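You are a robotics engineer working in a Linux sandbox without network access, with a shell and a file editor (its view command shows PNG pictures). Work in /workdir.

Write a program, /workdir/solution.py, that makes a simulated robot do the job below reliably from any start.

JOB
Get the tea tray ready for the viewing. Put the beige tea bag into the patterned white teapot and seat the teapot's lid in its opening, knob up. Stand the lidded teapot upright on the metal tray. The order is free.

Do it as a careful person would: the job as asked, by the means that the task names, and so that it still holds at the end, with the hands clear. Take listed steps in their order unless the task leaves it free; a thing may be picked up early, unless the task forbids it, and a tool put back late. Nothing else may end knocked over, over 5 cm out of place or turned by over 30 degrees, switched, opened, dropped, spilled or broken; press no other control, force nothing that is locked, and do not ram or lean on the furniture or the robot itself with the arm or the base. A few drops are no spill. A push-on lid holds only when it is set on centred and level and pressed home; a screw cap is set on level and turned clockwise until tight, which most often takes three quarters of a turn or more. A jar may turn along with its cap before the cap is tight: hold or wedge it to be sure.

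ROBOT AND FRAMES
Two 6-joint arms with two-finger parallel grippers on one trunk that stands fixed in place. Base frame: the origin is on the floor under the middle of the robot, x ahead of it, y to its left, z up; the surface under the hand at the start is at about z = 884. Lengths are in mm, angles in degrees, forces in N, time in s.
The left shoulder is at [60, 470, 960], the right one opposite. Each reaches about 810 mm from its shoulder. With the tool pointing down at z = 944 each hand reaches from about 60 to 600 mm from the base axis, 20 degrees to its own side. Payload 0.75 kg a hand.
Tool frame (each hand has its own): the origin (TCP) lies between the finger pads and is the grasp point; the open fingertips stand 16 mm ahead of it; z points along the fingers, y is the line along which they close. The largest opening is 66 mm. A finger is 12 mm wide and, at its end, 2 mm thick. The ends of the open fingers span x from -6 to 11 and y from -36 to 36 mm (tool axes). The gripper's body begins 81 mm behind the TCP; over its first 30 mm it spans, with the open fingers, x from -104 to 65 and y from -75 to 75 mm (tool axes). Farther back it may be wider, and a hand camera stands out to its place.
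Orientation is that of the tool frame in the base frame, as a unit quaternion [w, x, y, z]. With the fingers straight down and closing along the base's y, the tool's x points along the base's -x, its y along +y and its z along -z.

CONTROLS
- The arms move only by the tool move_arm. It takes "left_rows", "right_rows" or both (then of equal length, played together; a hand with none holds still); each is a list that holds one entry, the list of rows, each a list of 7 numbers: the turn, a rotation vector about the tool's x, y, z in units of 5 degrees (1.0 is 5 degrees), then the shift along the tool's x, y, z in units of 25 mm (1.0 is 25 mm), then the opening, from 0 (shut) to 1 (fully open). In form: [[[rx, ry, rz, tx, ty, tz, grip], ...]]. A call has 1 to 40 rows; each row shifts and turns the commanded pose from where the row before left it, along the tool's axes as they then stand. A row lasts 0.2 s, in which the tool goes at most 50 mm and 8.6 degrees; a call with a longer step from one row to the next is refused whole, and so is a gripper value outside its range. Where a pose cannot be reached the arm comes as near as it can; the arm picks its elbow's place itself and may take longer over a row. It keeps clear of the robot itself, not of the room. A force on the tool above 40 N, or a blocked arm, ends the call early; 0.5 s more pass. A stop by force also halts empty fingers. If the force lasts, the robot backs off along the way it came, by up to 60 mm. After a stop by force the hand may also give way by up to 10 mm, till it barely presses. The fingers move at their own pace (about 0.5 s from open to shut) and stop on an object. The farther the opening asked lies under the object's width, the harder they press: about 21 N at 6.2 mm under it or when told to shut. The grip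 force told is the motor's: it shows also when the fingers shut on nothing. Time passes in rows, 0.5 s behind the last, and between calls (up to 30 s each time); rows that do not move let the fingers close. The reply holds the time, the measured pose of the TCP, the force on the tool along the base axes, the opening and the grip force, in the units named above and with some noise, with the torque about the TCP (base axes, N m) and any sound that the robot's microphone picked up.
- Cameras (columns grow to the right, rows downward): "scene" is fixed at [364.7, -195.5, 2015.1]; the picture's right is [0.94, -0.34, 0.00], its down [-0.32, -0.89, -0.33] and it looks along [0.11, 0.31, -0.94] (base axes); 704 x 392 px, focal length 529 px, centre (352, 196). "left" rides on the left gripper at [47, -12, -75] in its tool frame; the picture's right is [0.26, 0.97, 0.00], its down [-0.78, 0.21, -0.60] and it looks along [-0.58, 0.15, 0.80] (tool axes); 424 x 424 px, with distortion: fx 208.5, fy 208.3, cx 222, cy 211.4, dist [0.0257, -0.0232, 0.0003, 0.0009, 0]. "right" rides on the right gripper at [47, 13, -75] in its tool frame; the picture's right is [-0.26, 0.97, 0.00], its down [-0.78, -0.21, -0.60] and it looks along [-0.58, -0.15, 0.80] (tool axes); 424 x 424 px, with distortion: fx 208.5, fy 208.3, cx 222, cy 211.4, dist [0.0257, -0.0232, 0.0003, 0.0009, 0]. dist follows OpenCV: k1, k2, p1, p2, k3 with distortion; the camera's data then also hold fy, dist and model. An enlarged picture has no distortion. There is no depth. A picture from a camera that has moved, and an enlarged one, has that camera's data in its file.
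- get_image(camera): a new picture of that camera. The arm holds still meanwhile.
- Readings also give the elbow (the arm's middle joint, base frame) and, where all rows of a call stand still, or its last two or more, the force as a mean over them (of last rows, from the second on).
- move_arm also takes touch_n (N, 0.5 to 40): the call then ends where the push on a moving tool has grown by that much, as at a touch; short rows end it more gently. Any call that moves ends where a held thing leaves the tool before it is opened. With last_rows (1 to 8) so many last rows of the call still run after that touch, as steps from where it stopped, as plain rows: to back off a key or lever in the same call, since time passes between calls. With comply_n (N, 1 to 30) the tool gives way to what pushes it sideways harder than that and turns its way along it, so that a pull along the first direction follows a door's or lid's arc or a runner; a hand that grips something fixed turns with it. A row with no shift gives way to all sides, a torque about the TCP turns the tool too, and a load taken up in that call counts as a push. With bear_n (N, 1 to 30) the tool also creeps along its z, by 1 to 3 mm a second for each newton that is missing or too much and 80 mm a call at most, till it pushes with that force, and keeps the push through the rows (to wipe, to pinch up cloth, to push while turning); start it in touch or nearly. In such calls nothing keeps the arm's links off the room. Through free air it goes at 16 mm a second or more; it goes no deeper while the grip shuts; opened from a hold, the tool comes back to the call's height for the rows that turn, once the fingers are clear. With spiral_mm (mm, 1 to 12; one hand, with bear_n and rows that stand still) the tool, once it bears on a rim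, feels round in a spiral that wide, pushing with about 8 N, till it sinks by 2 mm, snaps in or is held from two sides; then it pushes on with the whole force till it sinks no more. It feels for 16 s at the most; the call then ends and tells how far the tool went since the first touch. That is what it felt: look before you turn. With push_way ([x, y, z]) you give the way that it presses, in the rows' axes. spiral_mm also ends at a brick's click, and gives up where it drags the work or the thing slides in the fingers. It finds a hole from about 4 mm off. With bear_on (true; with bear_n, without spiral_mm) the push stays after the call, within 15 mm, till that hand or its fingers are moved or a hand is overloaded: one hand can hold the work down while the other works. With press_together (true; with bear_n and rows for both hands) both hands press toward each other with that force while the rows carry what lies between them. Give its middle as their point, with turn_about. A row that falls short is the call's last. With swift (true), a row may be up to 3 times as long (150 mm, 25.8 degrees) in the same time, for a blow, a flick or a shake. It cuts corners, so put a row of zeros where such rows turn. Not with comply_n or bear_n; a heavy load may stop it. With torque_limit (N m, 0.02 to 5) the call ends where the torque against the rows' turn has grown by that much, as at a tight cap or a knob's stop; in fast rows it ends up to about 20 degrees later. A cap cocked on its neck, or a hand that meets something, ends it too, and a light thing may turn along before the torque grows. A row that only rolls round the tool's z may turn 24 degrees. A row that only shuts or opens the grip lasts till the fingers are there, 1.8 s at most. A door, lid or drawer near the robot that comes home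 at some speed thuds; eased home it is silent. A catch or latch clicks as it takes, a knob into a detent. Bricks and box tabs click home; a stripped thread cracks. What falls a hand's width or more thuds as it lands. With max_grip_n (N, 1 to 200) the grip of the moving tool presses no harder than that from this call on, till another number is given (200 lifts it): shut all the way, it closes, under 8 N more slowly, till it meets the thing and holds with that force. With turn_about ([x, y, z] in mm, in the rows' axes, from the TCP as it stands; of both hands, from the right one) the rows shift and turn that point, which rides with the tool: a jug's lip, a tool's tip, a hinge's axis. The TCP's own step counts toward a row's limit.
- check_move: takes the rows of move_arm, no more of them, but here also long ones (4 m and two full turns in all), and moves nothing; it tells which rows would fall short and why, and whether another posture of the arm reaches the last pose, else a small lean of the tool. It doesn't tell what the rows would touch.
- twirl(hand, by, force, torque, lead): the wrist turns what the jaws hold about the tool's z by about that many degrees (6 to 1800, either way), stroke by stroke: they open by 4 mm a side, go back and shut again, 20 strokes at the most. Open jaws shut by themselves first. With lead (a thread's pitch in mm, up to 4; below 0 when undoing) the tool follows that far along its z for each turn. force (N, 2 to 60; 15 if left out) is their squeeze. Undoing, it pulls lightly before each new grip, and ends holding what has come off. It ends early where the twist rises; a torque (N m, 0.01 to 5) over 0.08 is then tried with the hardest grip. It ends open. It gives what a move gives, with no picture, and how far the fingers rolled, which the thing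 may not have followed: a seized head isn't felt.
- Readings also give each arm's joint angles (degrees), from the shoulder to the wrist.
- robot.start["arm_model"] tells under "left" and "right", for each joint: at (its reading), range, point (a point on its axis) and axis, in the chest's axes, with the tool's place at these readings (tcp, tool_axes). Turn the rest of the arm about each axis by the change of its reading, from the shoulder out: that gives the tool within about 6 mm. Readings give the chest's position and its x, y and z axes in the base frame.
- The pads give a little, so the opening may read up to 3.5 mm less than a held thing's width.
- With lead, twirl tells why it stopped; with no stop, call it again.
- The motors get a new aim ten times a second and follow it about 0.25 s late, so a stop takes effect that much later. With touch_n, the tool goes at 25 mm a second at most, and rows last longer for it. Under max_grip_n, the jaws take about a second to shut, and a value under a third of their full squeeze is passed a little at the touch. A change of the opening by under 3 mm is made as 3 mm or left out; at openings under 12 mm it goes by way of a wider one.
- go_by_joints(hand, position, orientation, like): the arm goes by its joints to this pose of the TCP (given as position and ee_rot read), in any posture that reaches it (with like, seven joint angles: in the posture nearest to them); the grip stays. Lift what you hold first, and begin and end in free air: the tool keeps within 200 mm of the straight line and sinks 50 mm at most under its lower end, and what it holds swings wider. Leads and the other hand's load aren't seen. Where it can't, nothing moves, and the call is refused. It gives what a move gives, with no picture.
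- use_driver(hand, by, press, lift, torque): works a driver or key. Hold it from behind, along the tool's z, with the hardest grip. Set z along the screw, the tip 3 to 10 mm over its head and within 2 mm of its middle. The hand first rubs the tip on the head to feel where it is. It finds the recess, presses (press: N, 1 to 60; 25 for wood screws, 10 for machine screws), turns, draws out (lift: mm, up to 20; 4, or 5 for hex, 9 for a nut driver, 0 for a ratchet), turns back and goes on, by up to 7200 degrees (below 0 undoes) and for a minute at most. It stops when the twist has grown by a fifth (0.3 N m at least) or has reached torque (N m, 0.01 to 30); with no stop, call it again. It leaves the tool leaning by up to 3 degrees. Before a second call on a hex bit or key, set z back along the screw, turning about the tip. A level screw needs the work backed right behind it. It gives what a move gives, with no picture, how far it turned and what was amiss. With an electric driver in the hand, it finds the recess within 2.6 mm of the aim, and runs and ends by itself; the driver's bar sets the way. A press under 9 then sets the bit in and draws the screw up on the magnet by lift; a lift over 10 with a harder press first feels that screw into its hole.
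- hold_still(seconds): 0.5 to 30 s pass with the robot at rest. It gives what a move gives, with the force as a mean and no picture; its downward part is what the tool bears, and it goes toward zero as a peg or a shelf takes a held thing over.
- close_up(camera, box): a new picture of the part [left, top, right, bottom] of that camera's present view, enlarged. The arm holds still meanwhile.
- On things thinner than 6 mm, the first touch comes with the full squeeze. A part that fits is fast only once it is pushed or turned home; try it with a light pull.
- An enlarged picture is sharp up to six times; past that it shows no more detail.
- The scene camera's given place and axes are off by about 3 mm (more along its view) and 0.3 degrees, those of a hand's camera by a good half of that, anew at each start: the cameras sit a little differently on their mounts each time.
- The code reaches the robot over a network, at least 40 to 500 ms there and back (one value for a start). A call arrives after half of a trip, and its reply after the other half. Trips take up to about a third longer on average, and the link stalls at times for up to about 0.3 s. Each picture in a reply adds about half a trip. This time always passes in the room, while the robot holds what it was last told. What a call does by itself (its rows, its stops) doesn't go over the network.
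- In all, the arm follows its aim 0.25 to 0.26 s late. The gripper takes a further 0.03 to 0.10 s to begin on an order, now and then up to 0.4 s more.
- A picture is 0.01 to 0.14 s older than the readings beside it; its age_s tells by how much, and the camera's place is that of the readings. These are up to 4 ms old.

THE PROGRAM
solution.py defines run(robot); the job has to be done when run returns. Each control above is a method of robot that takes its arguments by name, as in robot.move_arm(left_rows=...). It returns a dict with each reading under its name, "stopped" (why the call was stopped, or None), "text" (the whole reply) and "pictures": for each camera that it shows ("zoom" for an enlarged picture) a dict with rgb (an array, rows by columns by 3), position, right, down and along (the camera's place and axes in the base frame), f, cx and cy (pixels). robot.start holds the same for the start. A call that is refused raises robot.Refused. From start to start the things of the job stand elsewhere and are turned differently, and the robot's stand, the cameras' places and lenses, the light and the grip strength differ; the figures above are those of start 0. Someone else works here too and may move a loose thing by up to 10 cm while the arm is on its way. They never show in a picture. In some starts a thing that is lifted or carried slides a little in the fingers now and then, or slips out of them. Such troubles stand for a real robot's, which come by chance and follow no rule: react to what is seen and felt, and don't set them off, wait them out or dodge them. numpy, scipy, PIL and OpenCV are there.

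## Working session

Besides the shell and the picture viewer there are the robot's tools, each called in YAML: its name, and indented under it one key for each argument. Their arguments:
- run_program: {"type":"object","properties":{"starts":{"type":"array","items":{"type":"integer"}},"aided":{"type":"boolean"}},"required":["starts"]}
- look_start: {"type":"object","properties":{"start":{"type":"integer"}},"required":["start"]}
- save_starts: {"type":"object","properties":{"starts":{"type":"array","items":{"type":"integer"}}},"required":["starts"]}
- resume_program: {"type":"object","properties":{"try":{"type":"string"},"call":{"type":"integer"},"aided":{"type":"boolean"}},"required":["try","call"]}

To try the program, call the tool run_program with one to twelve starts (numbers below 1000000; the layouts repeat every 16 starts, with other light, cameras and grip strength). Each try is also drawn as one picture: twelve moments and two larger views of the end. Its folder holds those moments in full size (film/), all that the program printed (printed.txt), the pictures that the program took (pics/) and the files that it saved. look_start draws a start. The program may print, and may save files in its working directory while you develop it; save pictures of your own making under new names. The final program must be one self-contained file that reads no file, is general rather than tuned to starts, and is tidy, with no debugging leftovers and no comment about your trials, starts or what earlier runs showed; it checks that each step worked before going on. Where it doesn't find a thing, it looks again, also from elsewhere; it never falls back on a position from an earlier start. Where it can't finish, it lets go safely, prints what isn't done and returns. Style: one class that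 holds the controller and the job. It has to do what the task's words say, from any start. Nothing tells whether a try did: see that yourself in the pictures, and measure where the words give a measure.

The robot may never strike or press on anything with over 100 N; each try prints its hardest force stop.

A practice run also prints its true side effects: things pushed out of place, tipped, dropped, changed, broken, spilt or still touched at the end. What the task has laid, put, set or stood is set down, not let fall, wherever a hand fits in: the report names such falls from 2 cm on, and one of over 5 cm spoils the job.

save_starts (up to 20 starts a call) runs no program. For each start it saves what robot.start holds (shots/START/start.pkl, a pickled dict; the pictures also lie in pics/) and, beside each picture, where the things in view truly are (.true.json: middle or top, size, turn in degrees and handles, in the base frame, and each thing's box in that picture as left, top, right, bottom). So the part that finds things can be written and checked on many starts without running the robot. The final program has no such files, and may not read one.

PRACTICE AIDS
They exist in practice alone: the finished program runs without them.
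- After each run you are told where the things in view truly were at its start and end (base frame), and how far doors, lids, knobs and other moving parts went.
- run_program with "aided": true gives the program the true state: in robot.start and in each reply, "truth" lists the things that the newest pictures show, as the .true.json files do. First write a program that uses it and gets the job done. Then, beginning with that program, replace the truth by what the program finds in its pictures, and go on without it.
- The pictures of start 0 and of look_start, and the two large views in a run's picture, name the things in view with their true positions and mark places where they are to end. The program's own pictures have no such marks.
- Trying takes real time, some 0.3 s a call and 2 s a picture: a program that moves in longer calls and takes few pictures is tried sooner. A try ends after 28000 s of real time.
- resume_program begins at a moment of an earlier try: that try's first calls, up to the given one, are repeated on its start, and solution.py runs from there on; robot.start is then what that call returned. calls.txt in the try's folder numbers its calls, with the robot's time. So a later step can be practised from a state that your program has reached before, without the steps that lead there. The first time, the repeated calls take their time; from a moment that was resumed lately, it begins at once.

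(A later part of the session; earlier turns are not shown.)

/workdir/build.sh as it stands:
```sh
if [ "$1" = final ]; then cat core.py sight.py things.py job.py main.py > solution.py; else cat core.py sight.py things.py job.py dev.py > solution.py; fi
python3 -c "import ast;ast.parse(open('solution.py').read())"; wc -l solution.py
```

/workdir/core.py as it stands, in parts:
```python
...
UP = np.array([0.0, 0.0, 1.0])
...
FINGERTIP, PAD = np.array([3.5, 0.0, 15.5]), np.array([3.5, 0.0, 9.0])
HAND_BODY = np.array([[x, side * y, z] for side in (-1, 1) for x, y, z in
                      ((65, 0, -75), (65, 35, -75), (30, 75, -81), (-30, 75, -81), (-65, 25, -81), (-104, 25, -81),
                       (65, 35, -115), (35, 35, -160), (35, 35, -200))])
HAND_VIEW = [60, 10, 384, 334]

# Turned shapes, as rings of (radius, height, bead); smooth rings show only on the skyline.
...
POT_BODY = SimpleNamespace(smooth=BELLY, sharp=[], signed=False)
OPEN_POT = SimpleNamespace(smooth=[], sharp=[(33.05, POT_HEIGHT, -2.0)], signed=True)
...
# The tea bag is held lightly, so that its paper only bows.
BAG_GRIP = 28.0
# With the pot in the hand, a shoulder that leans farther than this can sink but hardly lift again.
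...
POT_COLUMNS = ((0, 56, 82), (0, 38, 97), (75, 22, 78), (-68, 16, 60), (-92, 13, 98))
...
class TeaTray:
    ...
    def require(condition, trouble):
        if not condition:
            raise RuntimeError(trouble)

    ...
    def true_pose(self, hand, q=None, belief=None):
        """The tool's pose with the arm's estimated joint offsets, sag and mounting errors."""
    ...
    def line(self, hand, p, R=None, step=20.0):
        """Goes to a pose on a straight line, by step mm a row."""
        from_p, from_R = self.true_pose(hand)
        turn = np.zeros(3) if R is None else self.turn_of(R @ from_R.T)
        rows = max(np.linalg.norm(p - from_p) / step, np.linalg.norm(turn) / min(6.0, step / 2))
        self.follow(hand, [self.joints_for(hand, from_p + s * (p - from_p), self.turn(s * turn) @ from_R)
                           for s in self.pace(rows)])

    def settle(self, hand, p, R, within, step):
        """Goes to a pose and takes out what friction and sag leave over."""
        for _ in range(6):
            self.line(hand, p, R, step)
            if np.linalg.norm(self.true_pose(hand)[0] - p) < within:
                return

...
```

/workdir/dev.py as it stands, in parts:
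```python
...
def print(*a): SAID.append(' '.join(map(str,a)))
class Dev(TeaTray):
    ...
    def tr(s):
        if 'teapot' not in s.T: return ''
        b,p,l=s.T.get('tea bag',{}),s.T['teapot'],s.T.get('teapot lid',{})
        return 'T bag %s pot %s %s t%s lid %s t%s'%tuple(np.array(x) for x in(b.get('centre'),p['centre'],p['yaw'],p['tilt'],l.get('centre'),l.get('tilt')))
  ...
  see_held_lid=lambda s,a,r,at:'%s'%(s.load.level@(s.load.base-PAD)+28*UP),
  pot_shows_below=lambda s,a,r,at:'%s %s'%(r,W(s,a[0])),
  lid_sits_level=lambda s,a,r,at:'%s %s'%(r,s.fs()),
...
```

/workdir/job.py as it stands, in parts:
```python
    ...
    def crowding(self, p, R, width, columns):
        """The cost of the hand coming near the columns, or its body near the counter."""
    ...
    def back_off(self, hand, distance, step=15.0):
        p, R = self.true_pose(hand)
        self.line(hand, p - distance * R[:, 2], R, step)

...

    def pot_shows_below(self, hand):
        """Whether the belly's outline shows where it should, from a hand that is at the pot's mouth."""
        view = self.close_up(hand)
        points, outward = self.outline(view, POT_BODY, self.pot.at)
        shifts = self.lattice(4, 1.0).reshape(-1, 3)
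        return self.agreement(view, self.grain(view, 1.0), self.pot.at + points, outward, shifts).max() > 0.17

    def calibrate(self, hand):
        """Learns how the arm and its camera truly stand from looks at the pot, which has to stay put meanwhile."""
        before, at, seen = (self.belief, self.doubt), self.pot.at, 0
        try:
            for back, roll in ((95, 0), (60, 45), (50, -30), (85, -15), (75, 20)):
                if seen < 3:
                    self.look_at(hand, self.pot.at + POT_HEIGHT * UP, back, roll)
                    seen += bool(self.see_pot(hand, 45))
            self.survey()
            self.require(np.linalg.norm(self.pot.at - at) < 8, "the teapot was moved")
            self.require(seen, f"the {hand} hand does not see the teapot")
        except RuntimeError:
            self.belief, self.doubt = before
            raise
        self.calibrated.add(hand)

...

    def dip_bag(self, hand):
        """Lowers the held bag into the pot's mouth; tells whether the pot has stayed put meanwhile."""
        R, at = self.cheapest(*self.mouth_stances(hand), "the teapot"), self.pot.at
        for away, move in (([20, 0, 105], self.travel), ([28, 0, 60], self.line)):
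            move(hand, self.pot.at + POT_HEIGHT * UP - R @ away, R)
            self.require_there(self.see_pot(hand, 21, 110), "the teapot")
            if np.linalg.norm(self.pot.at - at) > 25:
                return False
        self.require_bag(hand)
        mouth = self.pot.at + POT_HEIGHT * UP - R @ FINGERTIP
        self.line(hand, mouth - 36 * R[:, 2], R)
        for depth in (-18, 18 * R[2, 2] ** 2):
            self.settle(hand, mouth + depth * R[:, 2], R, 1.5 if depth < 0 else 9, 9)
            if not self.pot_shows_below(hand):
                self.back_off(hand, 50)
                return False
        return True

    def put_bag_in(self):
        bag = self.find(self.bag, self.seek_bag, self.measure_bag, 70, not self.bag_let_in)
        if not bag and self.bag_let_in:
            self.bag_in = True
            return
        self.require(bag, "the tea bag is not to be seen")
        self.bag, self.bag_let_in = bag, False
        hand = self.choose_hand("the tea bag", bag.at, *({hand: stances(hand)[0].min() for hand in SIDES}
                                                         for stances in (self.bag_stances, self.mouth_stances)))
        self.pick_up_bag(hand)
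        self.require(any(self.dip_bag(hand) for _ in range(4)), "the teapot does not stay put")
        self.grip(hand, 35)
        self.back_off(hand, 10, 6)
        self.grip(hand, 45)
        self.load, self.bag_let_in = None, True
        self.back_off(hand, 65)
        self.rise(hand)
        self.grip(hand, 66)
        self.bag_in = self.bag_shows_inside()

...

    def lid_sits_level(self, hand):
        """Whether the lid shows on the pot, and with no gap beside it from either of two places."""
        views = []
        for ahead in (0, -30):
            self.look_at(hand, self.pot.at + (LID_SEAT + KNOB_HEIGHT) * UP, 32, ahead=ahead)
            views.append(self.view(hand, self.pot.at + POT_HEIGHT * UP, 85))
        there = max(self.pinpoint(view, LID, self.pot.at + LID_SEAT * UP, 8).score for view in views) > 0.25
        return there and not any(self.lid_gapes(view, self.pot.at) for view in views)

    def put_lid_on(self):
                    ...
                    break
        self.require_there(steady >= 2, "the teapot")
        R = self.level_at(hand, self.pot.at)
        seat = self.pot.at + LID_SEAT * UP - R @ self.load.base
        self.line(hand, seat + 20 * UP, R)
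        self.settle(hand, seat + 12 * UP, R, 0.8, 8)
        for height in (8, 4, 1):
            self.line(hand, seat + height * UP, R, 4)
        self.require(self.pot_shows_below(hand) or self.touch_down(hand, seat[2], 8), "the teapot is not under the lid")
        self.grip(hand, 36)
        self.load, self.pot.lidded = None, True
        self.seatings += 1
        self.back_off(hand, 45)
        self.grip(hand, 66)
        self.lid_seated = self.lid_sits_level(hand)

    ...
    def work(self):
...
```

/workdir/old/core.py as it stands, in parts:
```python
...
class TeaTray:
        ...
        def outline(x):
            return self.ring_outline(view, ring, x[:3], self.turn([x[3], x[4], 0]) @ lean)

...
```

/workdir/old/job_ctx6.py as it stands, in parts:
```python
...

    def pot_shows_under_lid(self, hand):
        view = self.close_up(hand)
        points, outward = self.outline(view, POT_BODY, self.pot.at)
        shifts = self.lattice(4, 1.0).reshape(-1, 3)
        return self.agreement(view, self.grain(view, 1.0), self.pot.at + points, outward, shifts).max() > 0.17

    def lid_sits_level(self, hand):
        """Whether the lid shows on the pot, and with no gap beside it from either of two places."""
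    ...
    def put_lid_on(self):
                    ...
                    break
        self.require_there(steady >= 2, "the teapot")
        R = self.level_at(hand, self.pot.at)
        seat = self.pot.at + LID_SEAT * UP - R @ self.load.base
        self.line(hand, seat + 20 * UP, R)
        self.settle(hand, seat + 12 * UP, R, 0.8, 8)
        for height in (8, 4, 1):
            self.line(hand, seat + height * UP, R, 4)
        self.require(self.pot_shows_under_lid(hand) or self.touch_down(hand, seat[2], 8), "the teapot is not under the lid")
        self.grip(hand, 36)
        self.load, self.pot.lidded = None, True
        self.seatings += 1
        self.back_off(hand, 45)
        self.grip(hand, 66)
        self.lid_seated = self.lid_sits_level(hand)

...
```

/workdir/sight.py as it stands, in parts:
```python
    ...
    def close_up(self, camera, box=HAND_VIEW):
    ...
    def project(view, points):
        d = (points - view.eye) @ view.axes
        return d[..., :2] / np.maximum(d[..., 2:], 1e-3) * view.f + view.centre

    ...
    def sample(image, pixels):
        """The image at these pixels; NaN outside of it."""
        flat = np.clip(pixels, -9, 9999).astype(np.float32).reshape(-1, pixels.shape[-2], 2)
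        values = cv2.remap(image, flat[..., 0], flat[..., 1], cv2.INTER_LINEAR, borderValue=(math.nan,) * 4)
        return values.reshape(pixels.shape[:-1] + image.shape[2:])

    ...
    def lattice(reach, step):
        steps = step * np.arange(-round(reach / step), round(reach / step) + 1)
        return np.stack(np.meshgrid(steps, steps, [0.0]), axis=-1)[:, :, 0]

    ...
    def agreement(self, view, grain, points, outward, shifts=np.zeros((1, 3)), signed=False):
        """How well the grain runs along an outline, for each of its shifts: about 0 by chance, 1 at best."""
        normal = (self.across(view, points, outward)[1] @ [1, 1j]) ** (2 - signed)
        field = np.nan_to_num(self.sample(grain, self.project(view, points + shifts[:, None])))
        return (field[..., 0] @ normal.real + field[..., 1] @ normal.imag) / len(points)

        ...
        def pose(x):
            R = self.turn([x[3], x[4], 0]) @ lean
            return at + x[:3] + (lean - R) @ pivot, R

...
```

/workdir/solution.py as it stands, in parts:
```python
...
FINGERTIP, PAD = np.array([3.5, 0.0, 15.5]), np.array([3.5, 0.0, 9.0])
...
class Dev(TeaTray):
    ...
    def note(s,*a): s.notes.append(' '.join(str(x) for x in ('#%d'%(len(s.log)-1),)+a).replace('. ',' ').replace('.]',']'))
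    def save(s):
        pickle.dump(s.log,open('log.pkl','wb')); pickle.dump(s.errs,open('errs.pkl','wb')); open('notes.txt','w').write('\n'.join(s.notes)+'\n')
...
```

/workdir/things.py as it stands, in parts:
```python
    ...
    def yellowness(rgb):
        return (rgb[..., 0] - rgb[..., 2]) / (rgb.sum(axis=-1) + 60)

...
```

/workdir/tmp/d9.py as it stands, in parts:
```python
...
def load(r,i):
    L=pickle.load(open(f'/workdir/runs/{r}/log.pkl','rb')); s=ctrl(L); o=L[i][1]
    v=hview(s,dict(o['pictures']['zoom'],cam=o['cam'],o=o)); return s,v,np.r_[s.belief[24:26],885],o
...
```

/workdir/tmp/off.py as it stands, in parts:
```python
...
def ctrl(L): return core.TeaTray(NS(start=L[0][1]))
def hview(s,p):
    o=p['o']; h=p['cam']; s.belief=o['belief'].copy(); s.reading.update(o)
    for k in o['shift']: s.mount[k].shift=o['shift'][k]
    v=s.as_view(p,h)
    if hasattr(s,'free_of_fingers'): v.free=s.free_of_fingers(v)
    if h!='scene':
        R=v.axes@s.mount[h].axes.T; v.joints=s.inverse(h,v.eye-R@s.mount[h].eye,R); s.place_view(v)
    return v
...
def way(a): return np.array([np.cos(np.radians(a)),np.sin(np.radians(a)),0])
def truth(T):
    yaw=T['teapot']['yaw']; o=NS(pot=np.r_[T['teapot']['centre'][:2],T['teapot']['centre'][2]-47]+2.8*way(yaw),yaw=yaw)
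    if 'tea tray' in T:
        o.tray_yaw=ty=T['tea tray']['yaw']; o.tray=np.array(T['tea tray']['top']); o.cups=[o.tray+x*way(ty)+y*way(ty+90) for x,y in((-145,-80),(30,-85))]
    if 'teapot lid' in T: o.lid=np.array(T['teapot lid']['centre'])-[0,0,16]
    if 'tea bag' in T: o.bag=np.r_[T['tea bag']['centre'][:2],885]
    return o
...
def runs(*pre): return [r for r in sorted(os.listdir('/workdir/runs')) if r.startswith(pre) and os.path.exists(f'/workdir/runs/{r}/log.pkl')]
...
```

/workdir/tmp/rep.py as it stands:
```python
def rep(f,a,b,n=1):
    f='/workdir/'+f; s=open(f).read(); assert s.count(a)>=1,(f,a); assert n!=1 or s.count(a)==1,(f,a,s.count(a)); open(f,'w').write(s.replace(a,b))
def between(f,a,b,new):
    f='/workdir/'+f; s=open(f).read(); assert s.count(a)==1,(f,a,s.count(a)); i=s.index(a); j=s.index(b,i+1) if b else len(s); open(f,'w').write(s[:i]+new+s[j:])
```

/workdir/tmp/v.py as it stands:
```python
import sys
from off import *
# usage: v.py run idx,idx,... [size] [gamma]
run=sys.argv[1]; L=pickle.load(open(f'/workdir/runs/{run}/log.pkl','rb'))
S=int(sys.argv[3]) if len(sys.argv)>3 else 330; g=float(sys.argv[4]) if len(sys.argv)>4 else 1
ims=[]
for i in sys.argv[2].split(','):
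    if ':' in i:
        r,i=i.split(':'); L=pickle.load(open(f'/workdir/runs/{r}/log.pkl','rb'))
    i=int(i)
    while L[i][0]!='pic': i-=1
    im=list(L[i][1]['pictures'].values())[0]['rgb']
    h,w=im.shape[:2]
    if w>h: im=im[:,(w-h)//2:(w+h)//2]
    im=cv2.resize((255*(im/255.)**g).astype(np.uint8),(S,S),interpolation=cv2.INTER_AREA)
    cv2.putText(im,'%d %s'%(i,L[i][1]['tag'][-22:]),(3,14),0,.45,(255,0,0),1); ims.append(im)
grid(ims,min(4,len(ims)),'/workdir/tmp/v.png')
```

```bash
cd /workdir && grep "see_pot\|survey\|pick_up\|inside" runs/035_start152/notes.txt | tail -7 | cut -c1-190; cd tmp; python3 - <<'E'
from off import *
L=pickle.load(open('/workdir/runs/035_start152/log.pkl','rb')); s=ctrl(L); last=None
for i,(k,o) in enumerate(L):
    if k=='pic':
        c=o['T']['teapot']['centre']
        if c!=last: print(i,o['tag'],c,o['T']['teapot']['yaw'])
        last=c
E
```

```text
#28 see_pot r True 0.99/0.91 t1 d[0.7 0.1 0.4]
#32 survey pot [323.9 153.3 885 ] 90 lidded 0 (0.97/1.00 t0) tray [557 141] 106 cols 4 inset -151 T bag [350 -20 890] pot [328 147 932] 90.0 t0 lid [309 354 901] t0
#59    heard: rip ['pick_up_bag']
#61 pick_up_bag left w27.5 f0 q2 61 lean 23
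#65 see_pot l True 0.99/1.00 t2 d[-1.7  9.7  0.1]
#67 see_pot l True 0.74/0.80 t1 d[-0.5  0.8 -0.2]
#81 bag_shows_inside True T bag [321 171 897] pot [326 159 932] 90.0 t0 lid [309 354 901] t0
2 survey/find [328.0, 147.0, 932.0] 90.0
61 pick_up_bag/holds_bag [326.0, 159.0, 932.0] 90.0
```

```bash
cd /workdir/tmp && cat > r10.py <<'E'
from off import *
import sys
for r in runs(*sys.argv[1:]):
    L=pickle.load(open(f'/workdir/runs/{r}/log.pkl','rb')); s=ctrl(L)
    for i,(k,o) in enumerate(L):
        if k=='move' and o['tag']=='pick_up_bag' and L[i-1][1]['tag'].endswith('touch_down'):
            h='left' if 'left_rows' in o['args'] else 'right'
            s.belief=o['belief']; s.reading.update(o); p,R=s.true_pose(h); tr=truth(o['T'])
            cols=[(np.r_[o['belief'][-4:-2],885]+a*way(tr.yaw),rad,885+top) for a,rad,top in POT_COLUMNS]
            c=s.crowding(p,R,56,cols); nxt=[x[1] for x in L[i:] if x[0]=='pic'][0]
            mv=np.linalg.norm(np.array(nxt['T']['teapot']['centre'])-o['T']['teapot']['centre'])
            if c>3 or mv>0: print(r,i,h,'room %.0f'%(25-np.sqrt(2*c)),'moved %.0f'%mv,'spout tip in tool',((cols[-1][0]+98*UP-p)@R).round(),'rim',((cols[0][0]+93*UP-p)@R).round())
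E
python3 r10.py 027 030 033 034 035; python3 v.py 035_start152 37,39,61 400
```

```text
(no output)
```

View /workdir/tmp/v.png

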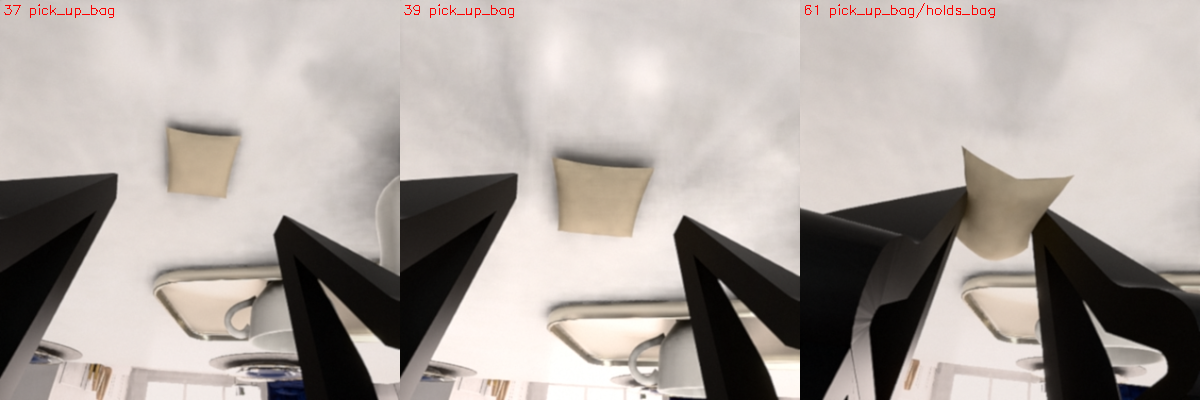

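```bash
cd /workdir/tmp && python3 - <<'E'
s=open('r10.py').read()
s=s.replace(""" and L[i-1][1]['tag'].endswith('touch_down'):
            h='left' if 'left_rows' in o['args'] else 'right'
""",""":
            h='left' if 'left_rows' in o['args'] else 'right'; rows=np.array(o['args'][h+'_rows'][0])
            if rows[0,6]>.5 or rows[:,:6].any(): continue
""")
open('r10.py','w').write(s)
E
python3 r10.py 027 030 033 034 035
```

```text
027_start102 98 left room 12 moved 0 spout tip in tool [148. 196. -87.] rim [105. 115. -80.]
027_start104 58 left room 8 moved 0 spout tip in tool [-10.  80. -80.] rim [  6. 171. -84.]
027_start110 61 left room 18 moved 1 spout tip in tool [ -0.  91. -83.] rim [  61.  156. -107.]
030_start112 59 left room 11 moved 0 spout tip in tool [  74.   -3. -117.] rim [ 104.   84. -124.]
030_start115 53 right room 21 moved 0 spout tip in tool [-160.  -70.  -50.] rim [-141.   20.  -48.]
030_start118 106 left room 10 moved 0 spout tip in tool [132. 213. -90.] rim [100. 127. -82.]
030_start120 56 left room 7 moved 0 spout tip in tool [-11.  76. -81.] rim [  8. 166. -83.]
033_start128 54 left room 11 moved 0 spout tip in tool [  75.   -9. -113.] rim [ 104.   78. -120.]
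033_start134 114 left room 22 moved 0 spout tip in tool [-26. 271. -76.] rim [-13. 180. -76.]
033_start135 101 right room 17 moved 0 spout tip in tool [125.  93. -89.] rim [ 49. 146. -79.]
034_start114 136 left room 13 moved 0 spout tip in tool [ -5.  84. -84.] rim [-21. 174. -72.]
034_start136 54 left room 10 moved 0 spout tip in tool [ -6.  77. -83.] rim [  9. 168. -85.]
034_start142 50 left room 19 moved 0 spout tip in tool [  1.  91. -83.] rim [  64.  156. -102.]
034_start143 54 left room 18 moved 0 spout tip in tool [ -6.  96. -81.] rim [ 57. 162. -97.]
035_start147 129 left room 14 moved 0 spout tip in tool [-119.  162.  -22.] rim [-40. 134. -59.]
035_start150 109 left room 13 moved 0 spout tip in tool [169. 101. -89.] rim [131.  17. -82.]
035_start152 58 left room 12 moved 0 spout tip in tool [ -5.  81. -83.] rim [  8. 173. -86.]
```

```bash
cd /workdir/tmp && python3 - <<'E'
from rep import *
between('core.py','HAND_BODY = ','HAND_VIEW = ','''HAND_BODY = np.array([[x, side * y, z] for side in (-1, 1) for x, y, z in
                      ((65, 0, -75), (65, 18, -75), (65, 35, -75), (48, 55, -78), (30, 75, -81), (10, 75, -81),
                       (-10, 75, -81), (-30, 75, -81), (-48, 50, -81), (-65, 25, -81), (-85, 25, -81), (-104, 25, -81),
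                       (-104, 0, -81), (65, 35, -115), (35, 35, -160), (35, 35, -200))])
''')
rep('core.py','BAG_GRIP = 28.0','BAG_GRIP = 29.0')
between('job.py','    def pot_shows_below(','    def calibrate(','')
rep('job.py','''    def lid_sits_level(''','''    def pot_shows_under_lid(self, hand):
        view = self.close_up(hand)
        points, outward = self.outline(view, POT_BODY, self.pot.at)
        shifts = self.lattice(4, 1.0).reshape(-1, 3)
        return self.agreement(view, self.grain(view, 1.0), self.pot.at + points, outward, shifts).max() > 0.17

    def lid_sits_level(''')
rep('job.py','self.require(self.pot_shows_below(hand)','self.require(self.pot_shows_under_lid(hand)')
between('job.py','''        for depth in (-18, 18 * R[2, 2] ** 2):''','    def put_bag_in(','''        self.settle(hand, mouth - 18 * R[:, 2], R, 1.5, 9)
        self.line(hand, mouth + 18 * R[2, 2] * R[:, 2], R, 8)
        if self.rim_shows(hand):
            return True
        self.back_off(hand, 65)
        return False

''')
rep('job.py','''    def dip_bag(self, hand):
''','''    def rim_shows(self, hand):
        """Whether the near side of the mouth's rim is where it should be round the dipped fingers."""
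        view = self.close_up(hand)
        points, outward = self.outline(view, OPEN_POT, self.pot.at)
        near = outward @ view.pose[1][:, 0] > 0.4
        shifts = self.lattice(4, 1.0).reshape(-1, 3)
        grain = self.grain(view, 1.5, signed=True)
        return self.agreement(view, grain, self.pot.at + points[near], outward[near], shifts, True).max() > 0.65

    def dip_bag(self, hand):
''')
rep('dev.py','pot_shows_below=lambda s,a,r,at:','rim_shows=lambda s,a,r,at:None if r else r, pot_shows_under_lid=lambda s,a,r,at:')
E
cat > r8.py <<'E'
from off import *
import sys
for r in runs(*sys.argv[1:]):
    L=pickle.load(open(f'/workdir/runs/{r}/log.pkl','rb')); s=ctrl(L); n=0
    for i,(k,o) in enumerate(L):
        if k=='pic' and o['tag'] in('pot_shows_below','rim_shows'):
            n+=1
            if n%2 and o['tag'][0]=='p': continue
            v=hview(s,dict(list(o['pictures'].values())[0],o=o,cam=o['cam'])); at=np.r_[o['belief'][-4:-2],885]
            P,O=s.outline(v,OPEN_POT,at); m=O@v.pose[1][:,0]>.4; P,O=P[m],O[m]; g=s.grain(v,1.5,True); sh=s.lattice(4,1.).reshape(-1,3)
            f=lambda d:s.agreement(v,g,at+P,O,sh+d,True).max()
            print(r[9:],i,o['cam'][0],m.sum(),np.round([f(0)]+[max(f(d*way(a)) for a in range(0,360,15)) for d in (10,20,40,60,90)],2))
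E
python3 r8.py 035
```

```text
145 91 r 24 [0.67 0.48 0.24 0.32 0.41 0.38]
147 142 l 23 [0.98 0.61 0.3  0.46 0.4  0.51]
148 69 l 24 [0.97 0.4  0.33 0.37 0.3  0.25]
149 69 r 22 [0.91 0.52 0.4  0.44 0.45 0.44]
150 123 l 23 [0.98 0.53 0.32 0.36 0.36 0.27]
151 67 r 23 [0.92 0.46 0.32 0.25 0.33 0.37]
152 73 l 24 [0.98 0.98 0.36 0.41 0.37 0.29]
153 72 l 24 [0.98 0.83 0.31 0.41 0.36 0.39]
```

```bash
cd /workdir/tmp && python3 - <<'E'
from rep import *
rep('job.py','shifts, True).max() > 0.65','shifts, True).max() > 0.55')
E
cd ..; head -c 900 exp3.py; echo; grep -l "resum" -r runs/*/calls.txt | head -3; sed -n 100,104p runs/034_start145/calls.txt | cut -c1-150
```

```text
np.set_printoptions(precision=1,suppress=True)
def run(robot):
    s=TeaTray.__new__(TeaTray); s.robot=robot; s.reading=dict(robot.start); s.opening={'left':0.0}; s.aim={}
    s.reading.update(robot.hold_still(seconds=.5)); h='left'
    q0=s.joints(h); aim=q0+[0,-.5,-.5,0,0,0]; a0=aim.copy()
    def step(d):
        nonlocal aim
        p,R=s.forward(h,aim); aim=aim+[0,*d,0,0,0]; p2,R2=s.forward(h,aim)
        st=s.play(h,[np.r_[s.turn_of(R.T@R2)/5,R.T@(p2-p)/25]])
        F=np.array(s.reading['left_force'])
        print((aim-a0)[1:3],(s.joints(h)-q0)[1:3],'%.0f %.0f'%(F@s.way(-30),F[2]),'z%.0f'%s.reading['left_position'][2],st and 'STOP' or '',np.array(s.reading['left_joint angles'])[[1,2,3]] if 'left_joint angles' in s.reading else '')
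    for _ in range(11): step((-1,0))
    for _ in range(4): step((1,0))

100 168.3 s move_arm
101 173.2 s move_arm
102 173.5 s close_up
103 174.2 s close_up
104 174.6 s close_up
```

```bash
cd /workdir/tmp && python3 - <<'E'
from rep import *
rep('job.py','''    def dip_bag(self, hand):
''','''    def dip_bag(self, hand, wary):
''')
rep('job.py','''        if self.rim_shows(hand):
''','''        if not wary or self.rim_shows(hand):
''')
rep('job.py','any(self.dip_bag(hand) for _ in range(4))','any(self.dip_bag(hand, tries < 3) for tries in range(4))')
E
cd .. && cat > exp.py <<'E'

class Pinch(Dev):
    missed=False
    def put_lid_on(s): raise KeyboardInterrupt
    def dip_bag(s,h,w):
        r=super().dip_bag(h,w)
        if r and not s.missed:
            s.missed=True; s.back_off(h,55); p,R=s.true_pose(h); a=(s.pot.at[0]*77)%360
            s.line(h,s.pot.at+74*s.way(a)+105*UP-R@FINGERTIP,R); s.note('dropping at',round(a-s.pot.yaw)%360)
        return r
    def bag_shows_inside(s):
        if super().bag_shows_inside(): raise KeyboardInterrupt
def run(robot):
    s=Pinch(robot)
    try: s.work()
    except KeyboardInterrupt: pass
    except Exception: s.note(traceback.format_exc()); builtins.print('CRASH',traceback.format_exc()[-250:])
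    finally: s.save()
E
sh build.sh && cat exp.py >> solution.py
```

```text
1556 solution.py
```

run_program:
  starts: [152,154,155,156,157,158,160,162]
  aided: true

```text
start 152: the program ran to its end; ended at 145 s after 95 calls; force stops 1, the hardest at 40 N; side effects: none; picture: runs/036_start152/film.png
truly, at the start (base frame, mm): tea bag middle [350.0, -20.0, 890.0]; teapot middle [328.0, 147.0, 932.0], turned 90.0 degrees; teapot lid middle [309.0, 354.0, 901.0], turned -166.0 degrees; tea tray top [562.0, 139.0, 889.0], turned -74.0 degrees; teacup middle [449.0, 246.0, 920.0], turned -74.0 degrees; teacup middle [492.0, 76.0, 920.0], turned -74.0 degrees; tea tray middle [562.0, 139.0, 893.0], turned -74.0 degrees
truly, at the end (base frame, mm): tea bag middle [342.0, 79.0, 953.0]; teapot middle [323.0, 145.0, 932.0], turned 99.0 degrees; teapot lid middle [309.0, 354.0, 901.0], turned -166.0 degrees; tea tray top [562.0, 139.0, 889.0], turned -74.0 degrees
CRASH e_pot
    for shape, least in ((OPEN_POT, 0.8), (LIDDED_POT, 0.22))[:1 + self.bag_in] if holes else ():
                                                               ~~^~~~~~~~~~~~~
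TypeError: unsupported operand type(s) for +: 'int' and 'NoneType'

start 154: the program ran to its end; ended at 147 s after 95 calls; force stops 0; side effects: none; picture: runs/036_start154/film.png
truly, at the start (base frame, mm): tea bag middle [350.0, -70.0, 890.0]; teapot middle [292.0, 191.0, 932.0], turned -109.0 degrees; teapot lid middle [425.0, 526.0, 901.0], turned 168.0 degrees; tea tray top [562.0, 196.0, 889.0], turned 90.0 degrees; tea tray middle [562.0, 196.0, 893.0], turned 90.0 degrees; teacup middle [647.0, 238.0, 920.0], turned 90.0 degrees
truly, at the end (base frame, mm): tea bag middle [284.0, 289.0, 891.0]; teapot middle [292.0, 191.0, 932.0], turned -109.0 degrees; teapot lid middle [425.0, 526.0, 901.0], turned 168.0 degrees; tea tray top [562.0, 196.0, 889.0], turned 90.0 degrees
CRASH e_pot
    for shape, least in ((OPEN_POT, 0.8), (LIDDED_POT, 0.22))[:1 + self.bag_in] if holes else ():
                                                               ~~^~~~~~~~~~~~~
TypeError: unsupported operand type(s) for +: 'int' and 'NoneType'

start 155: the program ran to its end; ended at 123 s after 89 calls; force stops 0; side effects: none; picture: runs/036_start155/film.png
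truly, at the start (base frame, mm): tea bag middle [350.0, -20.0, 890.0]; teapot middle [335.0, 306.0, 932.0], turned -73.0 degrees; teapot lid middle [311.0, 542.0, 901.0], turned -29.0 degrees; tea tray top [627.0, 267.0, 889.0], turned -75.0 degrees; teacup middle [516.0, 376.0, 920.0], turned -75.0 degrees; teacup middle [556.0, 205.0, 920.0], turned -75.0 degrees
truly, at the end (base frame, mm): tea bag middle [363.0, 370.0, 890.0]; teapot middle [335.0, 306.0, 932.0], turned -73.0 degrees; teapot lid middle [311.0, 542.0, 901.0], turned -29.0 degrees; tea tray top [627.0, 267.0, 889.0], turned -75.0 degrees
CRASH e_pot
    for shape, least in ((OPEN_POT, 0.8), (LIDDED_POT, 0.22))[:1 + self.bag_in] if holes else ():
                                                               ~~^~~~~~~~~~~~~
TypeError: unsupported operand type(s) for +: 'int' and 'NoneType'

start 156: the program ran to its end; ended at 142 s after 95 calls; force stops 0; side effects: tea bag on the floor; picture: runs/036_start156/film.png
truly, at the start (base frame, mm): tea bag middle [400.0, -70.0, 890.0]; teapot middle [346.0, 139.0, 932.0], turned -146.0 degrees; teapot lid middle [341.0, 441.0, 901.0], turned -13.0 degrees; tea tray top [648.0, 58.0, 889.0], turned -109.0 degrees; teacup middle [614.0, 210.0, 920.0], turned -108.0 degrees; teacup middle [555.0, 45.0, 920.0], turned -109.0 degrees
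truly, at the end (base frame, mm): tea bag middle [198.0, 193.0, 5.0]; teapot middle [346.0, 139.0, 932.0], turned -146.0 degrees; teapot lid middle [341.0, 441.0, 901.0], turned -13.0 degrees; tea tray top [648.0, 58.0, 889.0], turned -109.0 degrees
truly, parts that move: top island drawer slides from 0 (shut) to 424 (open) mm: 0 at the start, 0 to 0 on the way, 0 at the end; dishwasher door turns from 0 (shut) to 88 (open) degrees: -0 at the start, -0 to -0 on the way, -0 at the end
CRASH e_pot
    for shape, least in ((OPEN_POT, 0.8), (LIDDED_POT, 0.22))[:1 + self.bag_in] if holes else ():
                                                               ~~^~~~~~~~~~~~~
TypeError: unsupported operand type(s) for +: 'int' and 'NoneType'

start 157: the program ran to its end; ended at 137 s after 93 calls; force stops 0; side effects: none; picture: runs/036_start157/film.png
truly, at the start (base frame, mm): tea bag middle [400.0, -20.0, 890.0]; teapot middle [430.0, 121.0, 932.0], turned 6.0 degrees; teapot lid middle [421.0, 416.0, 901.0], turned -78.0 degrees; tea tray top [713.0, 108.0, 889.0], turned 97.0 degrees
truly, at the end (base frame, mm): tea bag middle [381.0, 73.0, 890.0]; teapot middle [430.0, 121.0, 932.0], turned 6.0 degrees; teapot lid middle [421.0, 416.0, 901.0], turned -78.0 degrees; tea tray top [713.0, 108.0, 889.0], turned 97.0 degrees
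truly, parts that move: top island drawer slides from 0 (shut) to 424 (open) mm: 0 at the start, 0 to 0 on the way, 0 at the end; dishwasher door turns from 0 (shut) to 88 (open) degrees: -0 at the start, -0 to -0 on the way, -0 at the end
CRASH e_pot
    for shape, least in ((OPEN_POT, 0.8), (LIDDED_POT, 0.22))[:1 + self.bag_in] if holes else ():
                                                               ~~^~~~~~~~~~~~~
TypeError: unsupported operand type(s) for +: 'int' and 'NoneType'

start 158: the program ran to its end; ended at 197 s after 137 calls; force stops 0; side effects: none; picture: runs/036_start158/film.png
truly, at the start (base frame, mm): tea bag middle [400.0, -20.0, 890.0]; teapot middle [351.0, 148.0, 932.0], turned 117.0 degrees; teapot lid middle [342.0, 452.0, 901.0], turned 125.0 degrees; tea tray top [653.0, 140.0, 889.0], turned 119.0 degrees
truly, at the end (base frame, mm): tea bag middle [324.0, 230.0, 891.0]; teapot middle [351.0, 148.0, 932.0], turned 117.0 degrees; teapot lid middle [342.0, 452.0, 901.0], turned 125.0 degrees; tea tray top [653.0, 140.0, 889.0], turned 119.0 degrees
truly, parts that move: top island drawer slides from 0 (shut) to 424 (open) mm: 0 at the start, 0 to 0 on the way, 0 at the end; dishwasher door turns from 0 (shut) to 88 (open) degrees: -0 at the start, -0 to -0 on the way, -0 at the end
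CRASH e_pot
    for shape, least in ((OPEN_POT, 0.8), (LIDDED_POT, 0.22))[:1 + self.bag_in] if holes else ():
                                                               ~~^~~~~~~~~~~~~
TypeError: unsupported operand type(s) for +: 'int' and 'NoneType'

start 160: the program ran to its end; ended at 158 s after 91 calls; force stops 0; side effects: none; picture: runs/036_start160/film.png
truly, at the start (base frame, mm): tea bag middle [450.0, -20.0, 890.0]; teapot middle [440.0, 143.0, 932.0], turned 51.0 degrees; teapot lid middle [464.0, 381.0, 901.0], turned -86.0 degrees; tea tray top [707.0, 120.0, 889.0], turned 90.0 degrees
truly, at the end (base frame, mm): tea bag middle [535.0, 182.0, 891.0]; teapot middle [440.0, 143.0, 932.0], turned 51.0 degrees; teapot lid middle [464.0, 381.0, 901.0], turned -86.0 degrees; tea tray top [707.0, 120.0, 889.0], turned 90.0 degrees
truly, parts that move: top island drawer slides from 0 (shut) to 424 (open) mm: 0 at the start, 0 to 0 on the way, 0 at the end; dishwasher door turns from 0 (shut) to 88 (open) degrees: -0 at the start, -0 to -0 on the way, -0 at the end
CRASH e_pot
    for shape, least in ((OPEN_POT, 0.8), (LIDDED_POT, 0.22))[:1 + self.bag_in] if holes else ():
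                                                               ~~^~~~~~~~~~~~~
TypeError: unsupported operand type(s) for +: 'int' and 'NoneType'

start 162: the program ran to its end; ended at 280 s after 159 calls; force stops 0; side effects: none; picture: runs/036_start162/film.png
truly, at the start (base frame, mm): tea bag middle [450.0, -170.0, 890.0]; teapot middle [434.0, 64.0, 932.0], turned 72.0 degrees; teapot lid middle [419.0, 431.0, 901.0], turned -39.0 degrees; tea tray top [689.0, 216.0, 889.0], turned -92.0 degrees; teacup middle [603.0, 177.0, 920.0], turned -92.0 degrees; teacup middle [613.0, 352.0, 920.0], turned -92.0 degrees
truly, at the end (base frame, mm): tea bag middle [455.0, 75.0, 903.0]; teapot middle [459.0, 150.0, 932.0], turned 73.0 degrees; teapot lid middle [419.0, 431.0, 901.0], turned -39.0 degrees; tea tray top [689.0, 216.0, 889.0], turned -92.0 degrees
truly, parts that move: top island drawer slides from 0 (shut) to 424 (open) mm: 0 at the start, 0 to 0 on the way, 0 at the end; dishwasher door turns from 0 (shut) to 88 (open) degrees: -0 at the start, -0 to -0 on the way, -0 at the end
CRASH e_pot
    for shape, least in ((OPEN_POT, 0.8), (LIDDED_POT, 0.22))[:1 + self.bag_in] if holes else ():
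                                                               ~~^~~~~~~~~~~~~
TypeError: unsupported operand type(s) for +: 'int' and 'NoneType'
```

```bash
cd /workdir && sed -i 's/        if super().bag_shows_inside(): raise KeyboardInterrupt/        if super().bag_shows_inside(): raise KeyboardInterrupt\n        return False/' exp.py && sh build.sh && cat exp.py >> solution.py
```

```text
1556 solution.py
```

run_program:
  starts: [152,155,157,158,160,162]
  aided: true

```text
start 152: the program ran to its end; ended at 206 s after 139 calls; force stops 1, the hardest at 40 N; side effects: none; picture: runs/037_start152/film.png
truly, at the start (base frame, mm): tea bag middle [350.0, -20.0, 890.0]; teapot middle [328.0, 147.0, 932.0], turned 90.0 degrees; teapot lid middle [309.0, 354.0, 901.0], turned -166.0 degrees; tea tray top [562.0, 139.0, 889.0], turned -74.0 degrees; teacup middle [449.0, 246.0, 920.0], turned -74.0 degrees; teacup middle [492.0, 76.0, 920.0], turned -74.0 degrees; tea tray middle [562.0, 139.0, 893.0], turned -74.0 degrees
truly, at the end (base frame, mm): tea bag middle [334.0, 147.0, 897.0]; teapot middle [323.0, 144.0, 932.0], turned 100.0 degrees; teapot lid middle [309.0, 354.0, 901.0], turned -166.0 degrees; tea tray top [562.0, 139.0, 889.0], turned -74.0 degrees
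truly, parts that move: top island drawer slides from 0 (shut) to 424 (open) mm: 0 at the start, 0 to 0 on the way, 0 at the end

start 155: the program ran to its end; ended at 1131 s after 904 calls; force stops 3, the hardest at 40 N; side effects: none; picture: runs/037_start155/film.png
truly, at the start (base frame, mm): tea bag middle [350.0, -20.0, 890.0]; teapot middle [335.0, 306.0, 932.0], turned -73.0 degrees; teapot lid middle [311.0, 542.0, 901.0], turned -29.0 degrees; tea tray top [627.0, 267.0, 889.0], turned -75.0 degrees; teacup middle [516.0, 376.0, 920.0], turned -75.0 degrees; teacup middle [556.0, 205.0, 920.0], turned -75.0 degrees
truly, at the end (base frame, mm): tea bag middle [312.0, -94.0, 894.0]; teapot middle [282.0, 397.0, 932.0], turned -69.0 degrees; teapot lid middle [311.0, 542.0, 901.0], turned -29.0 degrees; tea tray top [627.0, 267.0, 889.0], turned -75.0 degrees
truly, parts that move: tap lever turns from 0 (shut) to 50 (open) degrees: 0 at the start, 0 to 0 on the way, 0 at the end

start 157: the program ran to its end; ended at 193 s after 143 calls; force stops 1, the hardest at 40 N; side effects: none; picture: runs/037_start157/film.png
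truly, at the start (base frame, mm): tea bag middle [400.0, -20.0, 890.0]; teapot middle [430.0, 121.0, 932.0], turned 6.0 degrees; teapot lid middle [421.0, 416.0, 901.0], turned -78.0 degrees; tea tray top [713.0, 108.0, 889.0], turned 97.0 degrees
truly, at the end (base frame, mm): tea bag middle [479.0, 130.0, 897.0]; teapot middle [476.0, 123.0, 932.0], turned -7.0 degrees; teapot lid middle [421.0, 416.0, 901.0], turned -78.0 degrees; tea tray top [713.0, 108.0, 889.0], turned 97.0 degrees
truly, parts that move: top island drawer slides from 0 (shut) to 424 (open) mm: 0 at the start, 0 to 0 on the way, 0 at the end; dishwasher door turns from 0 (shut) to 88 (open) degrees: -0 at the start, -0 to -0 on the way, -0 at the end

start 158: the program ran to its end; ended at 194 s after 138 calls; force stops 0; side effects: none; picture: runs/037_start158/film.png
truly, at the start (base frame, mm): tea bag middle [400.0, -20.0, 890.0]; teapot middle [351.0, 148.0, 932.0], turned 117.0 degrees; teapot lid middle [342.0, 452.0, 901.0], turned 125.0 degrees; tea tray top [653.0, 140.0, 889.0], turned 119.0 degrees
truly, at the end (base frame, mm): tea bag middle [331.0, 151.0, 898.0]; teapot middle [351.0, 148.0, 932.0], turned 117.0 degrees; teapot lid middle [342.0, 452.0, 901.0], turned 125.0 degrees; tea tray top [653.0, 140.0, 889.0], turned 119.0 degrees
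truly, parts that move: top island drawer slides from 0 (shut) to 424 (open) mm: 0 at the start, 0 to 0 on the way, 0 at the end; dishwasher door turns from 0 (shut) to 88 (open) degrees: -0 at the start, -0 to -0 on the way, -0 at the end

start 160: the program ran to its end; ended at 216 s after 134 calls; force stops 0; side effects: none; picture: runs/037_start160/film.png
truly, at the start (base frame, mm): tea bag middle [450.0, -20.0, 890.0]; teapot middle [440.0, 143.0, 932.0], turned 51.0 degrees; teapot lid middle [464.0, 381.0, 901.0], turned -86.0 degrees; tea tray top [707.0, 120.0, 889.0], turned 90.0 degrees
truly, at the end (base frame, mm): tea bag middle [444.0, 152.0, 897.0]; teapot middle [438.0, 144.0, 932.0], turned 53.0 degrees; teapot lid middle [464.0, 381.0, 901.0], turned -86.0 degrees; tea tray top [707.0, 120.0, 889.0], turned 90.0 degrees
truly, parts that move: top island drawer slides from 0 (shut) to 424 (open) mm: 0 at the start, 0 to 0 on the way, 0 at the end; dishwasher door turns from 0 (shut) to 88 (open) degrees: -0 at the start, -0 to -0 on the way, -0 at the end

start 162: the program ran to its end; ended at 272 s after 158 calls; force stops 0; side effects: none; picture: runs/037_start162/film.png
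truly, at the start (base frame, mm): tea bag middle [450.0, -170.0, 890.0]; teapot middle [434.0, 64.0, 932.0], turned 72.0 degrees; teapot lid middle [419.0, 431.0, 901.0], turned -39.0 degrees; tea tray top [689.0, 216.0, 889.0], turned -92.0 degrees; teacup middle [603.0, 177.0, 920.0], turned -92.0 degrees; teacup middle [613.0, 352.0, 920.0], turned -92.0 degrees
truly, at the end (base frame, mm): tea bag middle [415.0, 76.0, 899.0]; teapot middle [434.0, 64.0, 932.0], turned 72.0 degrees; teapot lid middle [419.0, 431.0, 901.0], turned -39.0 degrees; tea tray top [689.0, 216.0, 889.0], turned -92.0 degrees
truly, parts that move: top island drawer slides from 0 (shut) to 424 (open) mm: 0 at the start, 0 to 0 on the way, 0 at the end; dishwasher door turns from 0 (shut) to 88 (open) degrees: -0 at the start, -0 to -0 on the way, -0 at the end
```

```bash
cd /workdir && grep -v "see_pot\|measure_\|touch\|see_held" runs/037_start155/notes.txt | sed -n 7,42p | sed 's/ lidded.*T bag/ T bag/; s/ lid \[.*//' | cut -c1-130
```

```text
#63 !! the teapot is not where it was seen
#70 survey pot [309.2 388.7 885 ] -73 T bag [ 176  673 1165] pot [307 397 932] -73.0 t0
#85 lay_down_load done
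#92 survey pot [309.1 388.7 885 ] -73 T bag [311 -93 890] pot [307 397 932] -73.0 t0
#95 find seek_bag [312.7 -99.9 885 ] False
#120 pick_up_bag left w28.8 f1 q2 65 lean 28
#124 !! the teapot is not where it was seen
#129 survey pot [309.1 388.7 885 ] -73 T bag [ 169  661 1167] pot [307 397 932] -73.0 t0
#143 lay_down_load done
#150 survey pot [309.1 388.7 885 ] -73 T bag [ 303 -106  890] pot [307 397 932] -73.0 t0
#151 find seek_bag [ 304.8 -113.1  885 ] False
#176 pick_up_bag left w28.6 f0 q2 60 lean 28
#180 !! the teapot is not where it was seen
#185 survey pot [309.1 388.7 885 ] -73 T bag [ 167  657 1165] pot [307 397 932] -73.0 t0
#200 lay_down_load done
#207 survey pot [309.1 388.7 885 ] -73 T bag [ 300 -117  890] pot [307 397 932] -73.0 t0
#208 find seek_bag [ 301.7 -124.2  885 ] False
#235 holds_bag False
#237 holds_bag False
#244 survey pot [309.1 388.7 885 ] -73 T bag [339 -74 891] pot [307 397 932] -73.0 t0
#247 find seek_bag [340.6 -80.7 885 ] False
#270    STOP row 4 (left hand): the held thing left the tool; the commanded p q2 [66, 91]
#272 holds_bag False
#274 holds_bag False
#281 survey pot [309.1 388.7 885 ] -73 T bag [328 -67 891] pot [307 397 932] -73.0 t0
#282 find seek_bag [328.9 -74.5 885 ] False
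#304    STOP row 1 (left hand): the force on the tool passed its limit at 40  q2 [56, 91]
#306 pick_up_bag left w20.2 f1 q2 59 lean 29
#310 surprise pot 91
#310 !! the teapot is not where it was seen
#315 survey pot [309.1 388.7 885 ] -73 T bag [ 165  656 1167] pot [307 397 932] -73.0 t0
#330 lay_down_load done
#337 survey pot [309.1 388.7 885 ] -73 T bag [ 305 -112  891] pot [307 397 932] -73.0 t0
#350 survey pot [309.1 388.7 885 ] -73 T bag [ 305 -112  891] pot [307 397 932] -73.0 t0
#350 calibrate left [ 1.6 -0.8  1.1]
#353 find seek_bag [ 306.6 -120.3  885 ] False
```

```bash
cd /workdir && grep "see_pot" runs/037_start155/notes.txt | sed -n 4,16p | cut -c1-70; cd tmp; python3 v.py 037_start155 63,124,180,310 400
```

```text
#52 see_pot l True 0.98/1.00 t2 d[0.9 0  0.4]
#54 see_pot l True 0.98/0.98 t2 d[-0.8  0.7 -1.4]
#63 see_pot l False 0.47/0.46 t5 d[0 0 0]
#124 see_pot l False 0.52/0.36 t17 d[0 0 0]
#180 see_pot l False 0.54/0.44 t4 d[0 0 0]
#310 see_pot l False 0.55/0.48 t17 d[0 0 0]
#339 see_pot l True 0.99/1.00 t2 d[ 0.1 -0   0.2]
#342 see_pot l True 0.99/1.00 t2 d[-0.3  0.7 -0 ]
#346 see_pot l True 0.99/1.00 t0 d[ 0.1 -0.7 -0.6]
#418 see_pot l False 0.57/0.44 t14 d[0 0 0]
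#594 see_pot l True 0.63/0.74 t2 d[0.6 0.1 0.7]
#596 see_pot l True 0.66/0.74 t2 d[-0.6  0.8 -1.2]
#615 see_pot l True 0.99/1.00 t1 d[-0.1 -0.3 -0.2]
```

View /workdir/tmp/v.png

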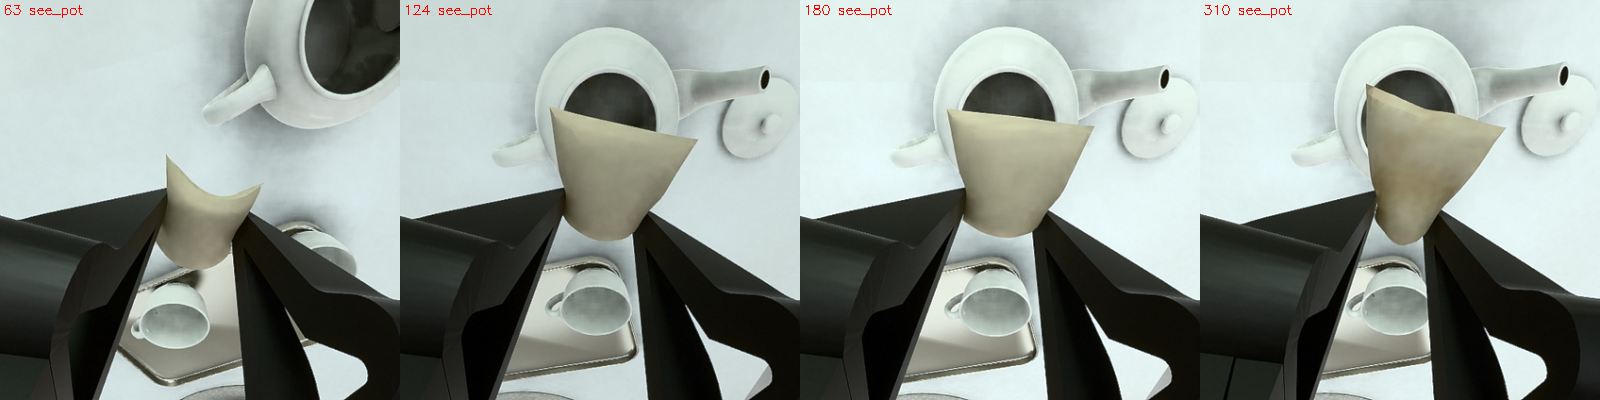

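```bash
cd /workdir/tmp && cat > r5.py <<'E'
from off import *
import sys,re
out=[]
for r in runs(*sys.argv[1:]):
    L=pickle.load(open(f'/workdir/runs/{r}/log.pkl','rb')); s=ctrl(L); N=open(f'/workdir/runs/{r}/notes.txt').read()
    ov={int(a):float(b) for a,b in re.findall(r'#(\d+) touch True .*? over (\S+)',N)}
    for i,(k,o) in enumerate(L):
        if k=='pic' and o['tag']=='pick_up_bag/holds_bag':
            v=hview(s,dict(list(o['pictures'].values())[0],o=o,cam=o['cam'])); p,R=v.pose
            g=np.median(s.yellowness(v.rgb[v.grey>=np.percentile(v.grey,70)]))
            xs=np.arange(-26,50.); P=np.stack(np.meshgrid(xs,np.arange(-9,10.),[8.]),-1)[:,:,0]
            y=(s.yellowness(s.sample(v.rgb,s.project(v,p+P@R.T)))-g)>.035; m=xs[y.mean(0)>.3]
            if len(m): out.append((round(np.degrees(np.arccos(-R[2,2]))),o['cam'][0],int(m.min()),int(m.max()),ov.get(max([a for a in ov if a<i],default=0))))
print(' | '.join(' '.join(map(str,x)) for x in sorted(out)))
E
python3 r5.py 033 034 035 037
```

```text
0 r -25 19 0.8 | 0 r -25 20 1.1 | 0 r -24 23 0.6 | 0 r -23 24 5.2 | 1 r -26 22 1.1 | 1 r -25 18 0.1 | 1 r -24 22 -3.0 | 1 r -24 23 3.6 | 1 r -23 24 -0.7 | 1 r -21 22 5.0 | 1 r -19 28 6.4 | 2 l -11 26 2.0 | 2 r -25 22 0.2 | 2 r -21 23 3.3 | 3 r -21 23 0.7 | 6 l -26 25 5.0 | 8 l -25 11 0.0 | 8 l -23 14 1.2 | 13 l -22 13 -0.5 | 15 l -26 15 4.3 | 15 l -17 7 1.0 | 16 l -22 15 7.8 | 16 l -19 21 8.5 | 19 l -20 7 -0.1 | 19 l -19 19 5.1 | 20 l -6 31 10.3 | 21 l -26 8 3.5 | 21 l -25 5 1.9 | 21 l -18 16 3.6 | 22 l -17 24 5.5 | 23 l -17 20 6.6 | 24 l -20 17 5.7 | 24 l -19 12 5.7 | 24 l -17 19 5.8 | 25 l -23 4 4.3 | 26 l -17 16 7.2 | 27 l -21 5 3.7 | 27 l -18 12 6.4 | 27 l -17 7 3.9 | 27 l -17 8 2.9 | 27 l -16 5 1.6 | 28 l -15 14 4.5 | 28 l -12 7 2.2 | 28 l -6 35 15.3 |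 28 l -4 37 15.5 | 28 l 5 40 15.7 | 28 l 20 40 14.4 | 29 l -20 13 6.5 | 29 l -14 23 8.7 | 29 l -7 40 12.5 | 29 l -3 42 13.2 | 29 l 21 34 14.1 | 29 l 23 42 14.3 | 30 l 6 41 12.5 | 30 l 7 40 14.9
```

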